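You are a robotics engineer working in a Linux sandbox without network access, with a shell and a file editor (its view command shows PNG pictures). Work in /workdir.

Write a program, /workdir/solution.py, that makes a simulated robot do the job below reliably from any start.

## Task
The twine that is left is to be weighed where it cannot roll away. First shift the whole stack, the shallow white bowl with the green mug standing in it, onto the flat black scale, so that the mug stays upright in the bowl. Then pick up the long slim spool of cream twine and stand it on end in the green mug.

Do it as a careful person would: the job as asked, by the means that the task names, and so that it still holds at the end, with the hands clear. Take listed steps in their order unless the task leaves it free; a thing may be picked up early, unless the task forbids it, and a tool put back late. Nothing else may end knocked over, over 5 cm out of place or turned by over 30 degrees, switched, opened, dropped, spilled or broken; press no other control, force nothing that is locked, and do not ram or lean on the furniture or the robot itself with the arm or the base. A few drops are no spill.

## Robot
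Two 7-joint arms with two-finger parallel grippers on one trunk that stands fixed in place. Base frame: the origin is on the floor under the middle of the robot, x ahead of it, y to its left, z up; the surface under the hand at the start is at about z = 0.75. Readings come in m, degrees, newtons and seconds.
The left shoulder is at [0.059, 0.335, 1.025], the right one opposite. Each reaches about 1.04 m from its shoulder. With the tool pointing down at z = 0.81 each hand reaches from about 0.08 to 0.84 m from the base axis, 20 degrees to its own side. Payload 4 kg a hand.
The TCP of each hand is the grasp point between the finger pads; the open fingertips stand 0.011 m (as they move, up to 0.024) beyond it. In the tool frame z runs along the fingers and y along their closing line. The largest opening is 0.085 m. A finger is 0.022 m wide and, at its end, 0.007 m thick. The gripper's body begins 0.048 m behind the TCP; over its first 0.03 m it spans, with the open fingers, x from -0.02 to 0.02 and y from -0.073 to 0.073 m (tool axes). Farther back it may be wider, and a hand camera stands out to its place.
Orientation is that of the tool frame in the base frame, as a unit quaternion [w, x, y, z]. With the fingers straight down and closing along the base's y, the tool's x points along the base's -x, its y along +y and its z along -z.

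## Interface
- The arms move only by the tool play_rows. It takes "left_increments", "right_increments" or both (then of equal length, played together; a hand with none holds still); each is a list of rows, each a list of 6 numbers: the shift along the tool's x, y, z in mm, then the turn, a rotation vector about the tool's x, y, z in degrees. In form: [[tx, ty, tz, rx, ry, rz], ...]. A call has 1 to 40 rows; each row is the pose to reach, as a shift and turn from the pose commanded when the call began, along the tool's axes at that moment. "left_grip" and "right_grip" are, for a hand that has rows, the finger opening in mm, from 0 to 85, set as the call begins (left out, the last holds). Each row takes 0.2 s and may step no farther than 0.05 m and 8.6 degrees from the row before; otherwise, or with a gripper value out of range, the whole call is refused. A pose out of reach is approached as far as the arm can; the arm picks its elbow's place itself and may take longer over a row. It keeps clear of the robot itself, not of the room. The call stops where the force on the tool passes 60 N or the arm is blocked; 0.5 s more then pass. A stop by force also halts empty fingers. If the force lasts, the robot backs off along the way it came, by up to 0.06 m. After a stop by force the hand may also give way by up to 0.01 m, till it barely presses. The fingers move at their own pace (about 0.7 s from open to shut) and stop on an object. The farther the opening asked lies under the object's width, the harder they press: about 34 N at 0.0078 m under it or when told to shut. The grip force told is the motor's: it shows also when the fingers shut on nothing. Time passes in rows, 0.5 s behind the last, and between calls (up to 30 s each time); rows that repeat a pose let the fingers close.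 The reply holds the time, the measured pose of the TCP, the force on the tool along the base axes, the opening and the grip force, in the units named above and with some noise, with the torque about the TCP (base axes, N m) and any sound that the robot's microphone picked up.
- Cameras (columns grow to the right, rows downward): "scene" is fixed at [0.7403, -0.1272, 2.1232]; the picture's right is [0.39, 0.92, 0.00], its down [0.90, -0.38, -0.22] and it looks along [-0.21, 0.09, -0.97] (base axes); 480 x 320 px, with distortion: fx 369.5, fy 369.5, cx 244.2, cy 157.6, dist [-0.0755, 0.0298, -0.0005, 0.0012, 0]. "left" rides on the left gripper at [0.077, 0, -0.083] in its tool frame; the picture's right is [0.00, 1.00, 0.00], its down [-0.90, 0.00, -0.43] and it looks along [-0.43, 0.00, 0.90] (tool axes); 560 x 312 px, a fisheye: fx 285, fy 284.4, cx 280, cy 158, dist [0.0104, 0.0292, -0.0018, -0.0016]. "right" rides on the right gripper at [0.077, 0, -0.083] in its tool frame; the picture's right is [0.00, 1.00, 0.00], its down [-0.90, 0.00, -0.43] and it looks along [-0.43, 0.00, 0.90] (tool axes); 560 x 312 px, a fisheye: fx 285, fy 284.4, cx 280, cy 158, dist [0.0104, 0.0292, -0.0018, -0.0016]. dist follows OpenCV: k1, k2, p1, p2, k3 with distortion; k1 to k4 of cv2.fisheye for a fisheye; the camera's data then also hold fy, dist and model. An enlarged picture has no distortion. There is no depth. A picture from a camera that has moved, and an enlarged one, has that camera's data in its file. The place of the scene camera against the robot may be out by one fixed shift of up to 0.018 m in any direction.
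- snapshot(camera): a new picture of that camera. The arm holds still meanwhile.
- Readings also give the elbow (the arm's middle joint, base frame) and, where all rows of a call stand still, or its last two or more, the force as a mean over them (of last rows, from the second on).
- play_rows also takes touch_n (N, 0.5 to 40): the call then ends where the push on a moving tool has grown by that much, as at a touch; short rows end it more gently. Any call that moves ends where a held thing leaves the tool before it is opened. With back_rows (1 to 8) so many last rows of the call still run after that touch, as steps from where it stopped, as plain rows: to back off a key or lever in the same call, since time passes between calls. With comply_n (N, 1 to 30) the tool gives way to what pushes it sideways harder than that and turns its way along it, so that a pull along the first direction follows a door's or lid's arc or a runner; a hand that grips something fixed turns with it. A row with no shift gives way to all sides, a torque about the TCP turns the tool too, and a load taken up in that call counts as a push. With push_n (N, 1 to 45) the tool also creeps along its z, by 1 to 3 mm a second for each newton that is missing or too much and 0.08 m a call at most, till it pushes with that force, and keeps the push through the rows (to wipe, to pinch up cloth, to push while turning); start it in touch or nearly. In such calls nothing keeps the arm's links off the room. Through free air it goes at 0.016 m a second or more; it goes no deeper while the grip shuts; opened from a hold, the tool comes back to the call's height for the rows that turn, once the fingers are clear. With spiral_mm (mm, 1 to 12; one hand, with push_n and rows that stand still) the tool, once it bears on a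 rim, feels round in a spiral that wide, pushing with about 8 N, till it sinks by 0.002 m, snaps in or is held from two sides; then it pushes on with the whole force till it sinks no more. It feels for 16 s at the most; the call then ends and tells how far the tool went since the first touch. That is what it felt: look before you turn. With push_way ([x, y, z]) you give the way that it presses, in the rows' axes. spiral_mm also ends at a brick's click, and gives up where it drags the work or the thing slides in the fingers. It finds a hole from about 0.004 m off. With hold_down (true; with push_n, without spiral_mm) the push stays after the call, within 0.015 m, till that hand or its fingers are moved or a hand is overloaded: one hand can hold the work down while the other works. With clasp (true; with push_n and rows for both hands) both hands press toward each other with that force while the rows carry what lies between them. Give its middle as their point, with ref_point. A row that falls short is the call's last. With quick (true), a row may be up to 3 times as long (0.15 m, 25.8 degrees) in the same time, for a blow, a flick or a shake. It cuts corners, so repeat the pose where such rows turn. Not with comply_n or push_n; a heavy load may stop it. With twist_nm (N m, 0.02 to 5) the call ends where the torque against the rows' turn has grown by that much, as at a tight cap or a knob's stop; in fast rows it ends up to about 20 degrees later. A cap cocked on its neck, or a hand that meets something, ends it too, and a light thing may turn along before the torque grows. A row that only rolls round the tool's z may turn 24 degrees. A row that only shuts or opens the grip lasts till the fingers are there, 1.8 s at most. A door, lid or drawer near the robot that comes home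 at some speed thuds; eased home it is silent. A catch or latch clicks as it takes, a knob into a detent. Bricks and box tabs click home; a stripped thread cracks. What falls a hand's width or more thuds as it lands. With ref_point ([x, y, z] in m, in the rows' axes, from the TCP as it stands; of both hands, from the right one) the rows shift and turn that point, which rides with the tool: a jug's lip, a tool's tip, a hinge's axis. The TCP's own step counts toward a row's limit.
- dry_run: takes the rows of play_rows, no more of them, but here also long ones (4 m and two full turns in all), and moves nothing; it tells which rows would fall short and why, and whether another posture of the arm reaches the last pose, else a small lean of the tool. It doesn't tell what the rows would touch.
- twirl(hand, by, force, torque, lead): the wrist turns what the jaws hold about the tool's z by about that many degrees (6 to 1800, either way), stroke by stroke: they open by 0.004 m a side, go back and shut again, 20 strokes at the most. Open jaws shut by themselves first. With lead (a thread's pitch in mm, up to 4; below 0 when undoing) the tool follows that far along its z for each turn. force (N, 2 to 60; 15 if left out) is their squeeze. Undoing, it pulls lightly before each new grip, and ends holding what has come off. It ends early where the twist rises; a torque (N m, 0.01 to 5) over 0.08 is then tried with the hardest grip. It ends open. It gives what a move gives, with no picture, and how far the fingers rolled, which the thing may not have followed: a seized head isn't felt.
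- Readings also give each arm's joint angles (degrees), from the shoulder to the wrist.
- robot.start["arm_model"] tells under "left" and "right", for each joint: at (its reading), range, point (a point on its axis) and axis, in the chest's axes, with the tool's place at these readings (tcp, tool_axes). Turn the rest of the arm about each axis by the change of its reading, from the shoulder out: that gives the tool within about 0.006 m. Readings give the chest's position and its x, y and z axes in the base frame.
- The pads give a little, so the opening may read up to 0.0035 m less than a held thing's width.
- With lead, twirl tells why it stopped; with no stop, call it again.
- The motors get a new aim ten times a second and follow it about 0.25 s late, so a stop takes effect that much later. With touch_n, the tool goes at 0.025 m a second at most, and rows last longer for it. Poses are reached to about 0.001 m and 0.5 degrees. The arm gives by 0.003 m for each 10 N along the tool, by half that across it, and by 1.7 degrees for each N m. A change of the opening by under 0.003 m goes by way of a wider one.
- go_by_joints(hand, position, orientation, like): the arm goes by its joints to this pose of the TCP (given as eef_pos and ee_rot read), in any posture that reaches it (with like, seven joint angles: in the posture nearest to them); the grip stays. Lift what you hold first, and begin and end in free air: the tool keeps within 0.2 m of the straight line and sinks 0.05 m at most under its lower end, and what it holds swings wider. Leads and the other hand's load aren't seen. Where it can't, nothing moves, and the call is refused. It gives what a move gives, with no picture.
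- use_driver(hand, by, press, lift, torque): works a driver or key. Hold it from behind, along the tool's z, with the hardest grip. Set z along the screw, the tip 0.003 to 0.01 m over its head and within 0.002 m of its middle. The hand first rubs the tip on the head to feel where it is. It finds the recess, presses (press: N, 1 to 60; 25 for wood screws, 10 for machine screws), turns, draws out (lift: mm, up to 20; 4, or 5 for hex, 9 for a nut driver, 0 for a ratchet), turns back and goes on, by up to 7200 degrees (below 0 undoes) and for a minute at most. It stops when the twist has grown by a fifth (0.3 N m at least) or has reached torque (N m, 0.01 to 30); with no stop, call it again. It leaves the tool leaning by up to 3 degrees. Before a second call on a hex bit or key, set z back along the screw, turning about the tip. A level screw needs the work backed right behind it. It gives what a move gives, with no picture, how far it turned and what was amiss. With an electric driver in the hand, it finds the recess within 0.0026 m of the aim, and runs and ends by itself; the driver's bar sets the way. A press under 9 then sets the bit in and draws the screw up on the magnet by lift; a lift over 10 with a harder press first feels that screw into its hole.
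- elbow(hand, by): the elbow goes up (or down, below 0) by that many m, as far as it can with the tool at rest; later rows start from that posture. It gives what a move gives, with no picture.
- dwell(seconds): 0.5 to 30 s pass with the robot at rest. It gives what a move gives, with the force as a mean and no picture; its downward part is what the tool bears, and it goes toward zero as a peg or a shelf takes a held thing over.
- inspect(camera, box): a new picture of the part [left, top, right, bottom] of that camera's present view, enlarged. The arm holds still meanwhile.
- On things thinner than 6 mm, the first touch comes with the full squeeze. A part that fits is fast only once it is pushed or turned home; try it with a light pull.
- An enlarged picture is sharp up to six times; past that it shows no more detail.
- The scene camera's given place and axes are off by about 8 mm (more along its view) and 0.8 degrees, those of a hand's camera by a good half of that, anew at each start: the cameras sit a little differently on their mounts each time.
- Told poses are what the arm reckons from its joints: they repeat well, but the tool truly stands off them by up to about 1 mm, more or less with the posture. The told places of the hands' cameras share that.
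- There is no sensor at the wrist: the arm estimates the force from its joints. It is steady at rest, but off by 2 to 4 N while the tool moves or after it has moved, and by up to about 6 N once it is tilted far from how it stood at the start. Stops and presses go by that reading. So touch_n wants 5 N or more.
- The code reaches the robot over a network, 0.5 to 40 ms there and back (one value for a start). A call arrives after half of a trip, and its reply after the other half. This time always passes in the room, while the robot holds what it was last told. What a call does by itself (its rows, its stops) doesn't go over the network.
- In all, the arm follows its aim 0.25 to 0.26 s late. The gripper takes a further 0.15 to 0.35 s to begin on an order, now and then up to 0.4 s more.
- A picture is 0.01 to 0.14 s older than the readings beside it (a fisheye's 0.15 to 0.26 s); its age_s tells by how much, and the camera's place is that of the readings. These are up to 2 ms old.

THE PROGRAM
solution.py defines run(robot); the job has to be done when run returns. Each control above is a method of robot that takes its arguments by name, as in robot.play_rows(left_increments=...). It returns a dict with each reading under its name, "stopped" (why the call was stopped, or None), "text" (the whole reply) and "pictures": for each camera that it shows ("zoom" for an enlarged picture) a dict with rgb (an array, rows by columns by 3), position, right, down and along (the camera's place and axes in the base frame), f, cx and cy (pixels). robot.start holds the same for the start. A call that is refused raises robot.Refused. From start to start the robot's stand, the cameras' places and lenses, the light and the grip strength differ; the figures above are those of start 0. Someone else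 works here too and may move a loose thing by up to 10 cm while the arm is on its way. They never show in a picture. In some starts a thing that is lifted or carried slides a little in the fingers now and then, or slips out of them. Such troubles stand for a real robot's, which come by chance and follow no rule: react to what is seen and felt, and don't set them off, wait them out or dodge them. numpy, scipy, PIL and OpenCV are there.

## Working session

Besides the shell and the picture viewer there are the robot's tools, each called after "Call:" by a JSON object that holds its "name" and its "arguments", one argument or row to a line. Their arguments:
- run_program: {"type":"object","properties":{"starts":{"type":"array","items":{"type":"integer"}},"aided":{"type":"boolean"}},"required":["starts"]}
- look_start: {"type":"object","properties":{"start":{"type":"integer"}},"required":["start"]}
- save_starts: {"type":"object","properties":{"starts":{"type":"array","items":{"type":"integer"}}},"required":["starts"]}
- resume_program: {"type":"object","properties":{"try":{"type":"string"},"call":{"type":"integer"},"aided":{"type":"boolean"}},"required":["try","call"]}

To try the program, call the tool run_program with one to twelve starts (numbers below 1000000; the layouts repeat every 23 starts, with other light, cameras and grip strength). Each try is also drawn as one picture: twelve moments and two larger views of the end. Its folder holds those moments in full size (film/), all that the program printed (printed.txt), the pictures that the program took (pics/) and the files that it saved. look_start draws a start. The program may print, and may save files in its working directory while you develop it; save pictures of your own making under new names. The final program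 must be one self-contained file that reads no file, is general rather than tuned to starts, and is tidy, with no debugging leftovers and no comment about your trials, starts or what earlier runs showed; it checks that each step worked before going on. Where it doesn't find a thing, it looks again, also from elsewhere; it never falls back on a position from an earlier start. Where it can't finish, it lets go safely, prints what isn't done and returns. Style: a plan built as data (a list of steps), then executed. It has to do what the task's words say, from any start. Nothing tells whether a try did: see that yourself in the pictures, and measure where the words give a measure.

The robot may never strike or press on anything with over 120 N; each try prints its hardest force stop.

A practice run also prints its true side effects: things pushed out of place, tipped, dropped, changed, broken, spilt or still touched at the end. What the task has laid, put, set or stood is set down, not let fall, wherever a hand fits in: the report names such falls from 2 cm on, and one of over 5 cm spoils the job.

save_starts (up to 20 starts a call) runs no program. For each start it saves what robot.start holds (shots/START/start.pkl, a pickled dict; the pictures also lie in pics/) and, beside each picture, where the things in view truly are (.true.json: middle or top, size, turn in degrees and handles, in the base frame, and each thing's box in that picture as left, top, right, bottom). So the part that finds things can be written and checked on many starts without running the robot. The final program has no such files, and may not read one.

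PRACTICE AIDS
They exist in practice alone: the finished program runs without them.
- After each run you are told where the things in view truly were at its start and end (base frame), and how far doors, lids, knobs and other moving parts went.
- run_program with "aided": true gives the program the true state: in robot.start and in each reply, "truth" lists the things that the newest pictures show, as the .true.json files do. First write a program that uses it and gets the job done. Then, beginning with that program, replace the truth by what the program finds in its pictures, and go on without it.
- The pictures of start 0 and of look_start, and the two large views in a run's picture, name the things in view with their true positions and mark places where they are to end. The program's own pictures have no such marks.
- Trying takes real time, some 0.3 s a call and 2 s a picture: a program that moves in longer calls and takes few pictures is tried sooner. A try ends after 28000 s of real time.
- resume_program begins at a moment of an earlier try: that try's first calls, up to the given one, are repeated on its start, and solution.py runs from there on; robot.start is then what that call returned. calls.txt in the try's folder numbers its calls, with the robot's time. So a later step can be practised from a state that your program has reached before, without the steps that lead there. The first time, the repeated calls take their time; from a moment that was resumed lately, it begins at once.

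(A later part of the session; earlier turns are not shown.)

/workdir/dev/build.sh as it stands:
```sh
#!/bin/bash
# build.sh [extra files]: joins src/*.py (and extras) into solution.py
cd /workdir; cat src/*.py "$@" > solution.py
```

Call:
{"name": "run_program", "arguments": {
  "starts": [4],
  "aided": true
}}

```text
start 4: the program ran to its end; ended at 270 s after 158 calls; force stops 0; side effects: none; picture: runs/016_start4/film.png
truly, at the start (base frame, m): bead dish middle [0.42, -0.2, 0.767], turned -90.0 degrees; cord scale pan top [0.418, 0.13, 0.768], turned -90.0 degrees; twine spool middle [0.836, -0.07, 0.77], turned 56.0 degrees; mug top [0.42, -0.2, 0.762], turned -90.0 degrees; mug middle [0.42, -0.218, 0.802], turned -90.0 degrees; cord scale middle [0.4, 0.13, 0.759], turned -90.0 degrees; cord scale tare button middle [0.314, 0.075, 0.769], slid to -0.0 (shut 0.0, open 0.002); green note middle [0.611, -0.121, 0.752], its own corners [[0.626, -0.089, 0.752], [0.579, -0.107, 0.752], [0.597, -0.154, 0.752], [0.644, -0.136, 0.752]], 100% lying open; knot guide leaflet middle [0.622, -0.09, 0.751], its own corners [[0.654, -0.034, 0.751], [0.58, -0.041, 0.752], [0.591, -0.145, 0.751], [0.664, -0.138, 0.751]], 100% lying open; lesson leaflet middle [0.634, -0.082, 0.752], its own corners [[0.662, -0.025, 0.752], [0.589, -0.036, 0.752], [0.606, -0.14, 0.752], [0.679, -0.128, 0.752]], 100% lying open; hanger cord middle [0.75, -0.171, 0.764]; mobile phone middle [0.715, -0.009, 0.756], turned -96.0 degrees
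truly, at the end (base frame, m): bead dish middle [0.425, 0.132, 0.785], turned -91.0 degrees; cord scale pan top [0.418, 0.13, 0.768], turned -90.0 degrees; twine spool middle [0.427, 0.136, 0.856], turned 28.0 degrees; mug top [0.427, 0.134, 0.78], turned -93.0 degrees; dial middle [0.62, 0.55, 0.798], turned to 0.0 degrees (shut 0.0, open 355.0); kitchen timer middle [0.62, 0.55, 0.767], turned -90.0 degrees; masking tape middle [0.61, 0.39, 0.762], turned -90.0 degrees; plaited cord middle [0.405, 0.144, 0.848]
truly, parts that move: cord scale tare button slides from 0 (shut) to 2 (open) mm: -0 at the start, -0 to -0 on the way, -0 at the end; dial turns from 0 (shut) to 355 (open) degrees: 0 at the start, 0 to 0 on the way, 0 at the end; phone side button slides from 0 (shut) to 1 (open) mm: -0 at the start, -0 to -0 on the way, -0 at the end; row counter reset key slides from 0 (shut) to 2 (open) mm: -0 at the start, -0 to -0 on the way, -0 at the end; row counter plus key slides from 0 (shut) to 2 (open) mm: -0 at the start, -0 to -0 on the way, -0 at the end
carry it to the mug: the spool has slipped out of the fingers
Done: the stack is on the scale and the spool stands in the mug.
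```

```bash
cd /workdir && dev/build.sh && python3 - <<'E'
import ast,collections
src=open('solution.py').read(); t=ast.parse(src)
used=collections.Counter()
for n in ast.walk(t):
    if isinstance(n,ast.Name) and isinstance(n.ctx,ast.Load): used[n.id]+=1
    if isinstance(n,ast.Attribute) and isinstance(n.ctx,ast.Load): used[n.attr]+=1
defs=set()
for n in ast.walk(t):
    if isinstance(n,(ast.FunctionDef,ast.ClassDef)): defs.add(n.name)
    if isinstance(n,ast.Name) and isinstance(n.ctx,ast.Store): defs.add(n.id)
    if isinstance(n,ast.Attribute) and isinstance(n.ctx,ast.Store): defs.add(n.attr)
    if isinstance(n,ast.arg): defs.add(n.arg)
    if isinstance(n,(ast.Import,ast.ImportFrom)):
        for a in n.names: defs.add(a.asname or a.name)
print('unused:',sorted(d for d in defs if not used[d]))
print(max(map(len,src.split('\n'))), src.count('\n'))
E
grep -n -i "truth\|open(\|pickle\|debug\|trial[^s]\|print(" solution.py; md5sum solution.py
```

```text
unused: ['_', '__init__']
100 1138
1128:            print(f"{step.name}: {trouble}")
1133:                print(f"taking the hands clear: {further}")
1135:                print("Not done: " + "; ".join(names[index:]) + ".")
1138:    print("Done: the stack is on the scale and the spool stands in the mug.")
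0ca77203d77093a57e0ccb439292e02f  solution.py
```

Call:
{"name": "run_program", "arguments": {
  "starts": [101,102,103,104,105,106,107,108,109,110,111,112]
}}

```text
start 101: the program ran to its end; ended at 203 s after 121 calls; force stops 0; side effects: none; picture: runs/017_start101/film.png
truly, at the start (base frame, m): bead dish middle [0.42, -0.1, 0.767], turned -90.0 degrees; cord scale pan top [0.418, 0.23, 0.768], turned -90.0 degrees; twine spool middle [0.836, 0.03, 0.77], turned 56.0 degrees; mug top [0.42, -0.1, 0.762], turned -90.0 degrees; mug middle [0.42, -0.118, 0.802], turned -90.0 degrees; cord scale middle [0.4, 0.23, 0.759], turned -90.0 degrees; cord scale tare button middle [0.314, 0.175, 0.769], slid to -0.0 (shut 0.0, open 0.002); knot guide leaflet middle [0.622, 0.01, 0.751], its own corners [[0.654, 0.066, 0.751], [0.58, 0.059, 0.752], [0.591, -0.045, 0.751], [0.664, -0.038, 0.751]], 100% lying open; lesson leaflet middle [0.634, 0.018, 0.752], its own corners [[0.662, 0.075, 0.752], [0.589, 0.064, 0.752], [0.606, -0.04, 0.752], [0.679, -0.028, 0.752]], 100% lying open; mobile phone middle [0.715, 0.091, 0.756], turned -96.0 degrees; green note middle [0.611, -0.021, 0.752], its own corners [[0.626, 0.011, 0.752], [0.579, -0.007, 0.752], [0.597, -0.054, 0.752], [0.644, -0.036, 0.752]], 100% lying open; tape measure middle [0.72, 0.41, 0.783], turned -60.0 degrees; masking tape middle [0.61, 0.49, 0.762], turned -90.0 degrees
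truly, at the end (base frame, m): bead dish middle [0.413, 0.229, 0.785], turned -90.0 degrees; cord scale pan top [0.418, 0.23, 0.768], turned -90.0 degrees; twine spool middle [0.418, 0.227, 0.856], turned 37.0 degrees; mug top [0.413, 0.231, 0.78], turned -83.0 degrees; plaited cord middle [0.43, 0.249, 0.835]; masking tape middle [0.61, 0.49, 0.762], turned -90.0 degrees; mug middle [0.416, 0.213, 0.82], turned -83.0 degrees; dial middle [0.62, 0.65, 0.798], turned to 0.0 degrees (shut 0.0, open 355.0); kitchen timer middle [0.62, 0.65, 0.767], turned -90.0 degrees; tape measure middle [0.72, 0.41, 0.783], turned -60.0 degrees; cord scale middle [0.4, 0.23, 0.759], turned -90.0 degrees
truly, parts that move: cord scale tare button slides from 0 (shut) to 2 (open) mm: -0 at the start, -0 to -0 on the way, -0 at the end; dial turns from 0 (shut) to 355 (open) degrees: 0 at the start, 0 to 0 on the way, 0 at the end; phone side button slides from 0 (shut) to 1 (open) mm: -0 at the start, -0 to -0 on the way, -0 at the end; row counter reset key slides from 0 (shut) to 2 (open) mm: -0 at the start, -0 to -0 on the way, -0 at the end
Done: the stack is on the scale and the spool stands in the mug.

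start 102: the program ran to its end; ended at 194 s after 109 calls; force stops 0; side effects: none; picture: runs/017_start102/film.png
truly, at the start (base frame, m): bead dish middle [0.42, -0.2, 0.767], turned -90.0 degrees; cord scale pan top [0.418, 0.13, 0.768], turned -90.0 degrees; twine spool middle [0.836, -0.07, 0.77], turned 56.0 degrees; mug top [0.42, -0.2, 0.762], turned -90.0 degrees; mug middle [0.42, -0.218, 0.802], turned -90.0 degrees; cord scale middle [0.4, 0.13, 0.759], turned -90.0 degrees; green note middle [0.611, -0.121, 0.752], its own corners [[0.626, -0.089, 0.752], [0.579, -0.107, 0.752], [0.597, -0.154, 0.752], [0.644, -0.136, 0.752]], 100% lying open; cord scale tare button middle [0.314, 0.075, 0.769], slid to -0.0 (shut 0.0, open 0.002); knot guide leaflet middle [0.622, -0.09, 0.751], its own corners [[0.654, -0.034, 0.751], [0.58, -0.041, 0.752], [0.591, -0.145, 0.751], [0.664, -0.138, 0.751]], 100% lying open; lesson leaflet middle [0.634, -0.082, 0.752], its own corners [[0.662, -0.025, 0.752], [0.589, -0.036, 0.752], [0.606, -0.14, 0.752], [0.679, -0.128, 0.752]], 100% lying open; hanger cord middle [0.75, -0.171, 0.764]; hanger cord middle [0.809, -0.186, 0.766]; striped table runner middle [0.845, -0.31, 0.751], its own corners [[0.549, 0.19, 0.752], [0.549, -0.811, 0.751], [1.068, -0.809, 0.751], [1.088, 0.188, 0.751]], 100% lying open; fringed wall hanging middle [0.8, -0.148, 0.76], turned -90.0 degrees; tassel middle [0.793, -0.123, 0.764], turned -90.0 degrees; mobile phone middle [0.715, -0.009, 0.756], turned -96.0 degrees
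truly, at the end (base frame, m): bead dish middle [0.421, 0.131, 0.785], turned -94.0 degrees; cord scale pan top [0.418, 0.13, 0.768], turned -90.0 degrees; twine spool middle [0.429, 0.129, 0.856], turned 37.0 degrees; mug top [0.424, 0.133, 0.78], turned -97.0 degrees; dial middle [0.62, 0.55, 0.798], turned to 0.0 degrees (shut 0.0, open 355.0); kitchen timer middle [0.62, 0.55, 0.767], turned -90.0 degrees; masking tape middle [0.61, 0.39, 0.762], turned -90.0 degrees; plaited cord middle [0.449, 0.135, 0.829]
truly, parts that move: cord scale tare button slides from 0 (shut) to 2 (open) mm: -0 at the start, -0 to -0 on the way, -0 at the end; dial turns from 0 (shut) to 355 (open) degrees: 0 at the start, 0 to 0 on the way, 0 at the end; phone side button slides from 0 (shut) to 1 (open) mm: -0 at the start, -0 to -0 on the way, -0 at the end; row counter reset key slides from 0 (shut) to 2 (open) mm: -0 at the start, -0 to -0 on the way, -0 at the end
Done: the stack is on the scale and the spool stands in the mug.

start 103: the program ran to its end; ended at 194 s after 114 calls; force stops 0; side effects: none; picture: runs/017_start103/film.png
truly, at the start (base frame, m): bead dish middle [0.42, -0.15, 0.767], turned -90.0 degrees; cord scale pan top [0.418, 0.18, 0.768], turned -90.0 degrees; twine spool middle [0.836, -0.02, 0.77], turned 56.0 degrees; mug top [0.42, -0.15, 0.762], turned -90.0 degrees; mug middle [0.42, -0.168, 0.802], turned -90.0 degrees; cord scale middle [0.4, 0.18, 0.759], turned -90.0 degrees; cord scale tare button middle [0.314, 0.125, 0.769], slid to -0.0 (shut 0.0, open 0.002); knot guide leaflet middle [0.622, -0.04, 0.751], its own corners [[0.654, 0.016, 0.751], [0.58, 0.009, 0.752], [0.591, -0.095, 0.751], [0.664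, -0.088, 0.751]], 100% lying open; lesson leaflet middle [0.634, -0.032, 0.752], its own corners [[0.662, 0.025, 0.752], [0.589, 0.014, 0.752], [0.606, -0.09, 0.752], [0.679, -0.078, 0.752]], 100% lying open; green note middle [0.611, -0.071, 0.752], its own corners [[0.626, -0.039, 0.752], [0.579, -0.057, 0.752], [0.597, -0.104, 0.752], [0.644, -0.086, 0.752]], 100% lying open; mobile phone middle [0.715, 0.041, 0.756], turned -96.0 degrees
truly, at the end (base frame, m): bead dish middle [0.42, 0.179, 0.785], turned -91.0 degrees; cord scale pan top [0.418, 0.18, 0.768], turned -90.0 degrees; twine spool middle [0.422, 0.175, 0.856], turned 38.0 degrees; mug top [0.421, 0.178, 0.78], turned -91.0 degrees; dial middle [0.62, 0.6, 0.798], turned to 0.0 degrees (shut 0.0, open 355.0); masking tape middle [0.61, 0.44, 0.762], turned -90.0 degrees; kitchen timer middle [0.62, 0.6, 0.767], turned -90.0 degrees; plaited cord middle [0.446, 0.175, 0.83]; mug middle [0.42, 0.16, 0.82], turned -91.0 degrees; tape measure middle [0.72, 0.36, 0.783], turned -60.0 degrees
truly, parts that move: cord scale tare button slides from 0 (shut) to 2 (open) mm: -0 at the start, -0 to -0 on the way, -0 at the end; dial turns from 0 (shut) to 355 (open) degrees: 0 at the start, 0 to 0 on the way, 0 at the end; phone side button slides from 0 (shut) to 1 (open) mm: -0 at the start, -0 to -0 on the way, -0 at the end; row counter reset key slides from 0 (shut) to 2 (open) mm: -0 at the start, -0 to -0 on the way, -0 at the end
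Done: the stack is on the scale and the spool stands in the mug.

start 104: the program ran to its end; ended at 205 s after 120 calls; force stops 0; side effects: none; picture: runs/017_start104/film.png
truly, at the start (base frame, m): bead dish middle [0.42, -0.1, 0.767], turned -90.0 degrees; cord scale pan top [0.418, 0.23, 0.768], turned -90.0 degrees; twine spool middle [0.836, 0.03, 0.77], turned 56.0 degrees; mug top [0.42, -0.1, 0.762], turned -90.0 degrees; cord scale middle [0.4, 0.23, 0.759], turned -90.0 degrees; cord scale tare button middle [0.314, 0.175, 0.769], slid to -0.0 (shut 0.0, open 0.002); mug middle [0.42, -0.118, 0.802], turned -90.0 degrees; green note middle [0.611, -0.021, 0.752], its own corners [[0.626, 0.011, 0.752], [0.579, -0.007, 0.752], [0.597, -0.054, 0.752], [0.644, -0.036, 0.752]], 100% lying open
truly, at the end (base frame, m): bead dish middle [0.42, 0.232, 0.785], turned -89.0 degrees; cord scale pan top [0.418, 0.23, 0.768], turned -90.0 degrees; twine spool middle [0.423, 0.229, 0.856], turned 32.0 degrees; mug top [0.42, 0.232, 0.78], turned -89.0 degrees; plaited cord middle [0.447, 0.227, 0.83]; masking tape middle [0.61, 0.49, 0.762], turned -90.0 degrees; mug middle [0.42, 0.214, 0.82], turned -89.0 degrees; dial middle [0.62, 0.65, 0.798], turned to 0.0 degrees (shut 0.0, open 355.0); kitchen timer middle [0.62, 0.65, 0.767], turned -90.0 degrees; tape measure middle [0.72, 0.41, 0.783], turned -60.0 degrees; cord scale middle [0.4, 0.23, 0.759], turned -90.0 degrees
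truly, parts that move: cord scale tare button slides from 0 (shut) to 2 (open) mm: -0 at the start, -0 to -0 on the way, -0 at the end; dial turns from 0 (shut) to 355 (open) degrees: 0 at the start, 0 to 0 on the way, 0 at the end; phone side button slides from 0 (shut) to 1 (open) mm: -0 at the start, -0 to -0 on the way, -0 at the end; row counter reset key slides from 0 (shut) to 2 (open) mm: -0 at the start, -0 to -0 on the way, -0 at the end
Done: the stack is on the scale and the spool stands in the mug.

start 105: the program ran to its end; ended at 198 s after 117 calls; force stops 0; side effects: none; picture: runs/017_start105/film.png
truly, at the start (base frame, m): bead dish middle [0.42, -0.2, 0.767], turned -90.0 degrees; cord scale pan top [0.418, 0.13, 0.768], turned -90.0 degrees; twine spool middle [0.836, -0.07, 0.77], turned 56.0 degrees; mug top [0.42, -0.2, 0.762], turned -90.0 degrees; cord scale middle [0.4, 0.13, 0.759], turned -90.0 degrees; cord scale tare button middle [0.314, 0.075, 0.769], slid to -0.0 (shut 0.0, open 0.002); mug middle [0.42, -0.218, 0.802], turned -90.0 degrees; knot guide leaflet middle [0.622, -0.089, 0.751], its own corners [[0.654, -0.034, 0.751], [0.58, -0.041, 0.752], [0.591, -0.145, 0.751], [0.664, -0.138, 0.751]], 100% lying open; lesson leaflet middle [0.634, -0.082, 0.752], its own corners [[0.662, -0.025, 0.752], [0.589, -0.036, 0.752], [0.606, -0.14, 0.752], [0.679, -0.128, 0.752]], 100% lying open; green note middle [0.611, -0.121, 0.752], its own corners [[0.626, -0.089, 0.752], [0.579, -0.107, 0.752], [0.597, -0.154, 0.752], [0.644, -0.135, 0.752]], 100% lying open; mobile phone middle [0.715, -0.009, 0.756], turned -96.0 degrees; tape measure middle [0.72, 0.31, 0.783], turned -60.0 degrees; masking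 tape middle [0.61, 0.39, 0.762], turned -90.0 degrees
truly, at the end (base frame, m): bead dish middle [0.418, 0.132, 0.785], turned -91.0 degrees; cord scale pan top [0.418, 0.13, 0.768], turned -90.0 degrees; twine spool middle [0.421, 0.131, 0.856], turned 29.0 degrees; mug top [0.419, 0.131, 0.78], turned -91.0 degrees; dial middle [0.62, 0.55, 0.798], turned to 0.0 degrees (shut 0.0, open 355.0); masking tape middle [0.61, 0.39, 0.762], turned -90.0 degrees; kitchen timer middle [0.62, 0.55, 0.767], turned -90.0 degrees
truly, parts that move: cord scale tare button slides from 0 (shut) to 2 (open) mm: -0 at the start, -0 to -0 on the way, -0 at the end; dial turns from 0 (shut) to 355 (open) degrees: 0 at the start, 0 to 0 on the way, 0 at the end; phone side button slides from 0 (shut) to 1 (open) mm: -0 at the start, -0 to -0 on the way, -0 at the end; row counter reset key slides from 0 (shut) to 2 (open) mm: -0 at the start, -0 to -0 on the way, -0 at the end
Done: the stack is on the scale and the spool stands in the mug.

start 106: the program ran to its end; ended at 200 s after 123 calls; force stops 0; side effects: none; picture: runs/017_start106/film.png
truly, at the start (base frame, m): bead dish middle [0.42, -0.15, 0.767], turned -90.0 degrees; cord scale pan top [0.418, 0.18, 0.768], turned -90.0 degrees; twine spool middle [0.836, -0.02, 0.77], turned 56.0 degrees; mug top [0.42, -0.15, 0.762], turned -90.0 degrees; cord scale middle [0.4, 0.18, 0.759], turned -90.0 degrees; mug middle [0.42, -0.168, 0.802], turned -90.0 degrees; cord scale tare button middle [0.314, 0.125, 0.769], slid to -0.0 (shut 0.0, open 0.002); knot guide leaflet middle [0.622, -0.04, 0.751], its own corners [[0.654, 0.016, 0.751], [0.58, 0.009, 0.752], [0.591, -0.095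, 0.751], [0.664, -0.088, 0.751]], 100% lying open; lesson leaflet middle [0.634, -0.032, 0.752], its own corners [[0.662, 0.025, 0.752], [0.589, 0.014, 0.752], [0.606, -0.09, 0.752], [0.679, -0.078, 0.752]], 100% lying open; green note middle [0.611, -0.071, 0.752], its own corners [[0.626, -0.039, 0.752], [0.579, -0.057, 0.752], [0.597, -0.104, 0.752], [0.644, -0.086, 0.752]], 100% lying open; mobile phone middle [0.715, 0.041, 0.756], turned -96.0 degrees
truly, at the end (base frame, m): bead dish middle [0.421, 0.183, 0.785], turned -90.0 degrees; cord scale pan top [0.418, 0.18, 0.768], turned -90.0 degrees; twine spool middle [0.423, 0.179, 0.856], turned 47.0 degrees; mug top [0.422, 0.183, 0.78], turned -91.0 degrees; dial middle [0.62, 0.6, 0.798], turned to 0.0 degrees (shut 0.0, open 355.0); masking tape middle [0.61, 0.44, 0.762], turned -90.0 degrees; plaited cord middle [0.44, 0.173, 0.862]; kitchen timer middle [0.62, 0.6, 0.767], turned -90.0 degrees; mug middle [0.421, 0.165, 0.82], turned -91.0 degrees; tape measure middle [0.72, 0.36, 0.783], turned -60.0 degrees
truly, parts that move: cord scale tare button slides from 0 (shut) to 2 (open) mm: -0 at the start, -0 to -0 on the way, -0 at the end; dial turns from 0 (shut) to 355 (open) degrees: 0 at the start, 0 to 0 on the way, 0 at the end; phone side button slides from 0 (shut) to 1 (open) mm: -0 at the start, -0 to -0 on the way, -0 at the end; row counter reset key slides from 0 (shut) to 2 (open) mm: -0 at the start, -0 to -0 on the way, -0 at the end
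Done: the stack is on the scale and the spool stands in the mug.

start 107: the program ran to its end; ended at 194 s after 118 calls; force stops 0; side effects: none; picture: runs/017_start107/film.png
truly, at the start (base frame, m): bead dish middle [0.42, -0.2, 0.767], turned -90.0 degrees; cord scale pan top [0.418, 0.13, 0.768], turned -90.0 degrees; twine spool middle [0.836, -0.07, 0.77], turned 56.0 degrees; mug top [0.42, -0.2, 0.762], turned -90.0 degrees; mug middle [0.42, -0.218, 0.802], turned -90.0 degrees; cord scale middle [0.4, 0.13, 0.759], turned -90.0 degrees; cord scale tare button middle [0.314, 0.075, 0.769], slid to -0.0 (shut 0.0, open 0.002); green note middle [0.611, -0.121, 0.752], its own corners [[0.626, -0.089, 0.752], [0.579, -0.107, 0.752], [0.597, -0.154, 0.752], [0.644, -0.135, 0.752]], 100% lying open; knot guide leaflet middle [0.622, -0.089, 0.751], its own corners [[0.654, -0.034, 0.751], [0.58, -0.041, 0.752], [0.591, -0.145, 0.751], [0.664, -0.138, 0.751]], 100% lying open; lesson leaflet middle [0.634, -0.082, 0.752], its own corners [[0.662, -0.025, 0.752], [0.589, -0.036, 0.752], [0.606, -0.14, 0.752], [0.679, -0.128, 0.752]], 100% lying open; masking tape middle [0.61, 0.39, 0.762], turned -90.0 degrees; hanger cord middle [0.75, -0.171, 0.764]; mobile phone middle [0.715, -0.009, 0.756], turned -96.0 degrees; tape measure middle [0.72, 0.31, 0.783], turned -60.0 degrees
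truly, at the end (base frame, m): bead dish middle [0.422, 0.135, 0.785], turned -92.0 degrees; cord scale pan top [0.418, 0.13, 0.768], turned -90.0 degrees; twine spool middle [0.428, 0.136, 0.856], turned 47.0 degrees; mug top [0.425, 0.138, 0.78], turned -96.0 degrees; dial middle [0.62, 0.55, 0.798], turned to 0.0 degrees (shut 0.0, open 355.0); kitchen timer middle [0.62, 0.55, 0.767], turned -90.0 degrees; masking tape middle [0.61, 0.39, 0.762], turned -90.0 degrees
truly, parts that move: cord scale tare button slides from 0 (shut) to 2 (open) mm: -0 at the start, -0 to -0 on the way, -0 at the end; dial turns from 0 (shut) to 355 (open) degrees: 0 at the start, 0 to 0 on the way, 0 at the end; phone side button slides from 0 (shut) to 1 (open) mm: -0 at the start, -0 to -0 on the way, -0 at the end; row counter reset key slides from 0 (shut) to 2 (open) mm: -0 at the start, -0 to -0 on the way, -0 at the end
Done: the stack is on the scale and the spool stands in the mug.

start 108: the program ran to its end; ended at 198 s after 114 calls; force stops 0; side effects: none; picture: runs/017_start108/film.png
truly, at the start (base frame, m): bead dish middle [0.42, -0.15, 0.767], turned -90.0 degrees; cord scale pan top [0.418, 0.18, 0.768], turned -90.0 degrees; twine spool middle [0.836, -0.02, 0.77], turned 56.0 degrees; mug top [0.42, -0.15, 0.762], turned -90.0 degrees; mug middle [0.42, -0.168, 0.802], turned -90.0 degrees; cord scale middle [0.4, 0.18, 0.759], turned -90.0 degrees; cord scale tare button middle [0.314, 0.125, 0.769], slid to -0.0 (shut 0.0, open 0.002); mobile phone middle [0.715, 0.041, 0.756], turned -96.0 degrees; lesson leaflet middle [0.634, -0.032, 0.752], its own corners [[0.662, 0.025, 0.752], [0.589, 0.014, 0.752], [0.606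, -0.09, 0.752], [0.679, -0.078, 0.752]], 100% lying open; knot guide leaflet middle [0.622, -0.04, 0.751], its own corners [[0.654, 0.016, 0.751], [0.58, 0.009, 0.752], [0.591, -0.095, 0.751], [0.664, -0.088, 0.751]], 100% lying open; tape measure middle [0.72, 0.36, 0.783], turned -60.0 degrees; green note middle [0.611, -0.071, 0.752], its own corners [[0.626, -0.039, 0.752], [0.579, -0.057, 0.752], [0.597, -0.104, 0.752], [0.644, -0.086, 0.752]], 100% lying open; masking tape middle [0.61, 0.44, 0.762], turned -90.0 degrees; hanger cord middle [0.75, -0.121, 0.764]
truly, at the end (base frame, m): bead dish middle [0.418, 0.179, 0.785], turned -90.0 degrees; cord scale pan top [0.418, 0.18, 0.768], turned -90.0 degrees; twine spool middle [0.413, 0.178, 0.856], turned 57.0 degrees; mug top [0.418, 0.179, 0.78], turned -90.0 degrees; dial middle [0.62, 0.6, 0.798], turned to 0.0 degrees (shut 0.0, open 355.0); masking tape middle [0.61, 0.44, 0.762], turned -90.0 degrees; plaited cord middle [0.417, 0.163, 0.862]; kitchen timer middle [0.62, 0.6, 0.767], turned -90.0 degrees; mug middle [0.418, 0.161, 0.82], turned -90.0 degrees; tape measure middle [0.72, 0.36, 0.783], turned -60.0 degrees
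truly, parts that move: cord scale tare button slides from 0 (shut) to 2 (open) mm: -0 at the start, -0 to -0 on the way, -0 at the end; dial turns from 0 (shut) to 355 (open) degrees: 0 at the start, 0 to 0 on the way, 0 at the end; phone side button slides from 0 (shut) to 1 (open) mm: -0 at the start, -0 to -0 on the way, -0 at the end; row counter reset key slides from 0 (shut) to 2 (open) mm: -0 at the start, -0 to -0 on the way, -0 at the end
Done: the stack is on the scale and the spool stands in the mug.

start 109: the program ran to its end; ended at 192 s after 113 calls; force stops 0; side effects: none; picture: runs/017_start109/film.png
truly, at the start (base frame, m): bead dish middle [0.42, -0.2, 0.767], turned -90.0 degrees; cord scale pan top [0.418, 0.13, 0.768], turned -90.0 degrees; twine spool middle [0.836, -0.07, 0.77], turned 56.0 degrees; mug top [0.42, -0.2, 0.762], turned -90.0 degrees; mug middle [0.42, -0.218, 0.802], turned -90.0 degrees; cord scale tare button middle [0.314, 0.075, 0.769], slid to -0.0 (shut 0.0, open 0.002); cord scale middle [0.4, 0.13, 0.759], turned -90.0 degrees; green note middle [0.611, -0.121, 0.752], its own corners [[0.626, -0.089, 0.752], [0.579, -0.107, 0.752], [0.597, -0.154, 0.752], [0.644, -0.136, 0.752]], 100% lying open; knot guide leaflet middle [0.622, -0.09, 0.751], its own corners [[0.654, -0.034, 0.751], [0.58, -0.041, 0.752], [0.591, -0.145, 0.751], [0.664, -0.138, 0.751]], 100% lying open; lesson leaflet middle [0.634, -0.082, 0.752], its own corners [[0.662, -0.025, 0.752], [0.589, -0.036, 0.752], [0.606, -0.14, 0.752], [0.679, -0.128, 0.752]], 100% lying open; hanger cord middle [0.75, -0.171, 0.764]; striped table runner middle [0.845, -0.31, 0.751], its own corners [[0.549, 0.19, 0.752], [0.549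, -0.811, 0.751], [1.068, -0.809, 0.751], [1.088, 0.188, 0.751]], 100% lying open
truly, at the end (base frame, m): bead dish middle [0.421, 0.131, 0.785], turned -90.0 degrees; cord scale pan top [0.418, 0.13, 0.768], turned -90.0 degrees; twine spool middle [0.424, 0.133, 0.856], turned 47.0 degrees; mug top [0.421, 0.131, 0.78], turned -90.0 degrees; dial middle [0.62, 0.55, 0.798], turned to 0.0 degrees (shut 0.0, open 355.0); masking tape middle [0.61, 0.39, 0.762], turned -90.0 degrees; kitchen timer middle [0.62, 0.55, 0.767], turned -90.0 degrees
truly, parts that move: cord scale tare button slides from 0 (shut) to 2 (open) mm: -0 at the start, -0 to -0 on the way, -0 at the end; dial turns from 0 (shut) to 355 (open) degrees: 0 at the start, 0 to 0 on the way, 0 at the end; phone side button slides from 0 (shut) to 1 (open) mm: -0 at the start, -0 to -0 on the way, -0 at the end; row counter reset key slides from 0 (shut) to 2 (open) mm: -0 at the start, -0 to -0 on the way, -0 at the end
Done: the stack is on the scale and the spool stands in the mug.

start 110: the program ran to its end; ended at 205 s after 120 calls; force stops 0; side effects: none; picture: runs/017_start110/film.png
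truly, at the start (base frame, m): bead dish middle [0.42, -0.15, 0.767], turned -90.0 degrees; cord scale pan top [0.418, 0.18, 0.768], turned -90.0 degrees; twine spool middle [0.836, -0.02, 0.77], turned 56.0 degrees; mug top [0.42, -0.15, 0.762], turned -90.0 degrees; cord scale middle [0.4, 0.18, 0.759], turned -90.0 degrees; mug middle [0.42, -0.168, 0.802], turned -90.0 degrees; cord scale tare button middle [0.314, 0.125, 0.769], slid to -0.0 (shut 0.0, open 0.002); masking tape middle [0.61, 0.44, 0.762], turned -90.0 degrees; tape measure middle [0.72, 0.36, 0.783], turned -60.0 degrees; mobile phone middle [0.715, 0.041, 0.756], turned -96.0 degrees; lesson leaflet middle [0.634, -0.032, 0.752], its own corners [[0.662, 0.025, 0.752], [0.589, 0.014, 0.752], [0.606, -0.09, 0.752], [0.679, -0.078, 0.752]], 100% lying open; knot guide leaflet middle [0.622, -0.04, 0.751], its own corners [[0.654, 0.016, 0.751], [0.58, 0.009, 0.752], [0.591, -0.095, 0.751], [0.664, -0.088, 0.751]], 100% lying open; green note middle [0.611, -0.071, 0.752], its own corners [[0.626, -0.039, 0.752], [0.579, -0.057, 0.752], [0.597, -0.104, 0.752], [0.644, -0.086, 0.752]], 100% lying open
truly, at the end (base frame, m): bead dish middle [0.42, 0.18, 0.785], turned -90.0 degrees; cord scale pan top [0.418, 0.18, 0.768], turned -90.0 degrees; twine spool middle [0.42, 0.176, 0.856], turned 35.0 degrees; mug top [0.419, 0.179, 0.78], turned -89.0 degrees; dial middle [0.62, 0.6, 0.798], turned to 0.0 degrees (shut 0.0, open 355.0); masking tape middle [0.61, 0.44, 0.762], turned -90.0 degrees; kitchen timer middle [0.62, 0.6, 0.767], turned -90.0 degrees; plaited cord middle [0.444, 0.178, 0.83]; mug middle [0.42, 0.161, 0.82], turned -89.0 degrees; tape measure middle [0.72, 0.36, 0.783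], turned -60.0 degrees
truly, parts that move: cord scale tare button slides from 0 (shut) to 2 (open) mm: -0 at the start, -0 to -0 on the way, -0 at the end; dial turns from 0 (shut) to 355 (open) degrees: 0 at the start, 0 to 0 on the way, 0 at the end; phone side button slides from 0 (shut) to 1 (open) mm: -0 at the start, -0 to -0 on the way, -0 at the end; row counter reset key slides from 0 (shut) to 2 (open) mm: -0 at the start, -0 to -0 on the way, -0 at the end
Done: the stack is on the scale and the spool stands in the mug.

start 111: the program ran to its end; ended at 220 s after 128 calls; force stops 0; side effects: none; picture: runs/017_start111/film.png
truly, at the start (base frame, m): bead dish middle [0.42, -0.15, 0.767], turned -90.0 degrees; cord scale pan top [0.418, 0.18, 0.768], turned -90.0 degrees; twine spool middle [0.836, -0.02, 0.77], turned 56.0 degrees; mug top [0.42, -0.15, 0.762], turned -90.0 degrees; mug middle [0.42, -0.168, 0.802], turned -90.0 degrees; green note middle [0.611, -0.071, 0.752], its own corners [[0.626, -0.039, 0.752], [0.579, -0.057, 0.752], [0.597, -0.104, 0.752], [0.644, -0.086, 0.752]], 100% lying open; cord scale middle [0.4, 0.18, 0.759], turned -90.0 degrees; cord scale tare button middle [0.314, 0.125, 0.769], slid to -0.0 (shut 0.0, open 0.002); knot guide leaflet middle [0.622, -0.04, 0.751], its own corners [[0.654, 0.016, 0.751], [0.58, 0.009, 0.752], [0.591, -0.095, 0.751], [0.664, -0.088, 0.751]], 100% lying open; lesson leaflet middle [0.634, -0.032, 0.752], its own corners [[0.662, 0.025, 0.752], [0.589, 0.014, 0.752], [0.606, -0.09, 0.752], [0.679, -0.078, 0.752]], 100% lying open; hanger cord middle [0.75, -0.121, 0.764]; hanger cord middle [0.809, -0.136, 0.766]; tassel middle [0.793, -0.073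, 0.764], turned -90.0 degrees; fringed wall hanging middle [0.8, -0.098, 0.76], turned -90.0 degrees; striped table runner middle [0.845, -0.26, 0.751], its own corners [[0.549, 0.24, 0.752], [0.549, -0.761, 0.751], [1.068, -0.759, 0.751], [1.088, 0.238, 0.751]], 100% lying open; mobile phone middle [0.715, 0.041, 0.756], turned -96.0 degrees
truly, at the end (base frame, m): bead dish middle [0.42, 0.184, 0.785], turned -94.0 degrees; cord scale pan top [0.418, 0.18, 0.768], turned -90.0 degrees; twine spool middle [0.424, 0.182, 0.856], turned 30.0 degrees; mug top [0.42, 0.184, 0.78], turned -92.0 degrees; dial middle [0.62, 0.6, 0.798], turned to 0.0 degrees (shut 0.0, open 355.0); masking tape middle [0.61, 0.44, 0.762], turned -90.0 degrees; kitchen timer middle [0.62, 0.6, 0.767], turned -90.0 degrees; plaited cord middle [0.446, 0.178, 0.83]; mug middle [0.419, 0.167, 0.82], turned -92.0 degrees; tape measure middle [0.72, 0.36, 0.783], turned -60.0 degrees
truly, parts that move: cord scale tare button slides from 0 (shut) to 2 (open) mm: -0 at the start, -0 to -0 on the way, -0 at the end; dial turns from 0 (shut) to 355 (open) degrees: 0 at the start, 0 to 0 on the way, 0 at the end; phone side button slides from 0 (shut) to 1 (open) mm: -0 at the start, -0 to -0 on the way, -0 at the end; row counter reset key slides from 0 (shut) to 2 (open) mm: -0 at the start, -0 to -0 on the way, -0 at the end
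Done: the stack is on the scale and the spool stands in the mug.

start 112: the program ran to its end; ended at 197 s after 118 calls; force stops 0; side effects: none; picture: runs/017_start112/film.png
truly, at the start (base frame, m): bead dish middle [0.42, -0.15, 0.767], turned -90.0 degrees; cord scale pan top [0.418, 0.18, 0.768], turned -90.0 degrees; twine spool middle [0.836, -0.02, 0.77], turned 56.0 degrees; mug top [0.42, -0.15, 0.762], turned -90.0 degrees; mug middle [0.42, -0.168, 0.802], turned -90.0 degrees; cord scale middle [0.4, 0.18, 0.759], turned -90.0 degrees; cord scale tare button middle [0.314, 0.125, 0.769], slid to -0.0 (shut 0.0, open 0.002); green note middle [0.611, -0.071, 0.752], its own corners [[0.626, -0.039, 0.752], [0.579, -0.057, 0.752], [0.597, -0.104, 0.752], [0.644, -0.086, 0.752]], 100% lying open; knot guide leaflet middle [0.622, -0.04, 0.751], its own corners [[0.654, 0.016, 0.751], [0.58, 0.009, 0.752], [0.591, -0.095, 0.751], [0.664, -0.088, 0.751]], 100% lying open; lesson leaflet middle [0.634, -0.032, 0.752], its own corners [[0.662, 0.025, 0.752], [0.589, 0.014, 0.752], [0.606, -0.09, 0.752], [0.679, -0.078, 0.752]], 100% lying open
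truly, at the end (base frame, m): bead dish middle [0.419, 0.18, 0.785], turned -89.0 degrees; cord scale pan top [0.418, 0.18, 0.768], turned -90.0 degrees; twine spool middle [0.421, 0.177, 0.856], turned 36.0 degrees; mug top [0.419, 0.179, 0.78], turned -89.0 degrees; dial middle [0.62, 0.6, 0.798], turned to 0.0 degrees (shut 0.0, open 355.0); masking tape middle [0.61, 0.44, 0.762], turned -90.0 degrees; kitchen timer middle [0.62, 0.6, 0.767], turned -90.0 degrees; plaited cord middle [0.433, 0.153, 0.85]; mug middle [0.419, 0.161, 0.82], turned -89.0 degrees; tape measure middle [0.72, 0.36, 0.783], turned -60.0 degrees
truly, parts that move: cord scale tare button slides from 0 (shut) to 2 (open) mm: -0 at the start, -0 to -0 on the way, -0 at the end; dial turns from 0 (shut) to 355 (open) degrees: 0 at the start, 0 to 0 on the way, 0 at the end; phone side button slides from 0 (shut) to 1 (open) mm: -0 at the start, -0 to -0 on the way, -0 at the end; row counter reset key slides from 0 (shut) to 2 (open) mm: -0 at the start, -0 to -0 on the way, -0 at the end
Done: the stack is on the scale and the spool stands in the mug.
```

```bash
cd /workdir && ls runs/017_start101/pics | tail -8; python3 - <<'E'
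import glob
from PIL import Image, ImageDraw
runs=sorted(glob.glob('runs/017_start*'))
W=Image.new('RGB',(6*250,4*250))
for i,r in enumerate(runs):
    z=sorted(glob.glob(r+'/pics/*zoom*.png'))[-2:]
    for k,f in enumerate(z):
        im=Image.open(f).convert('RGB').resize((250,250)); ImageDraw.Draw(im).text((3,3),r[-3:],fill=(255,255,0))
        W.paste(im,((i%3*2+k)*250,i//3*250))
W.save('dev/ends017.png')
E
```

```text
124_zoom.json
124_zoom.png
135_zoom.json
135_zoom.png
138_zoom.json
138_zoom.png
139_right.json
139_right.png
```

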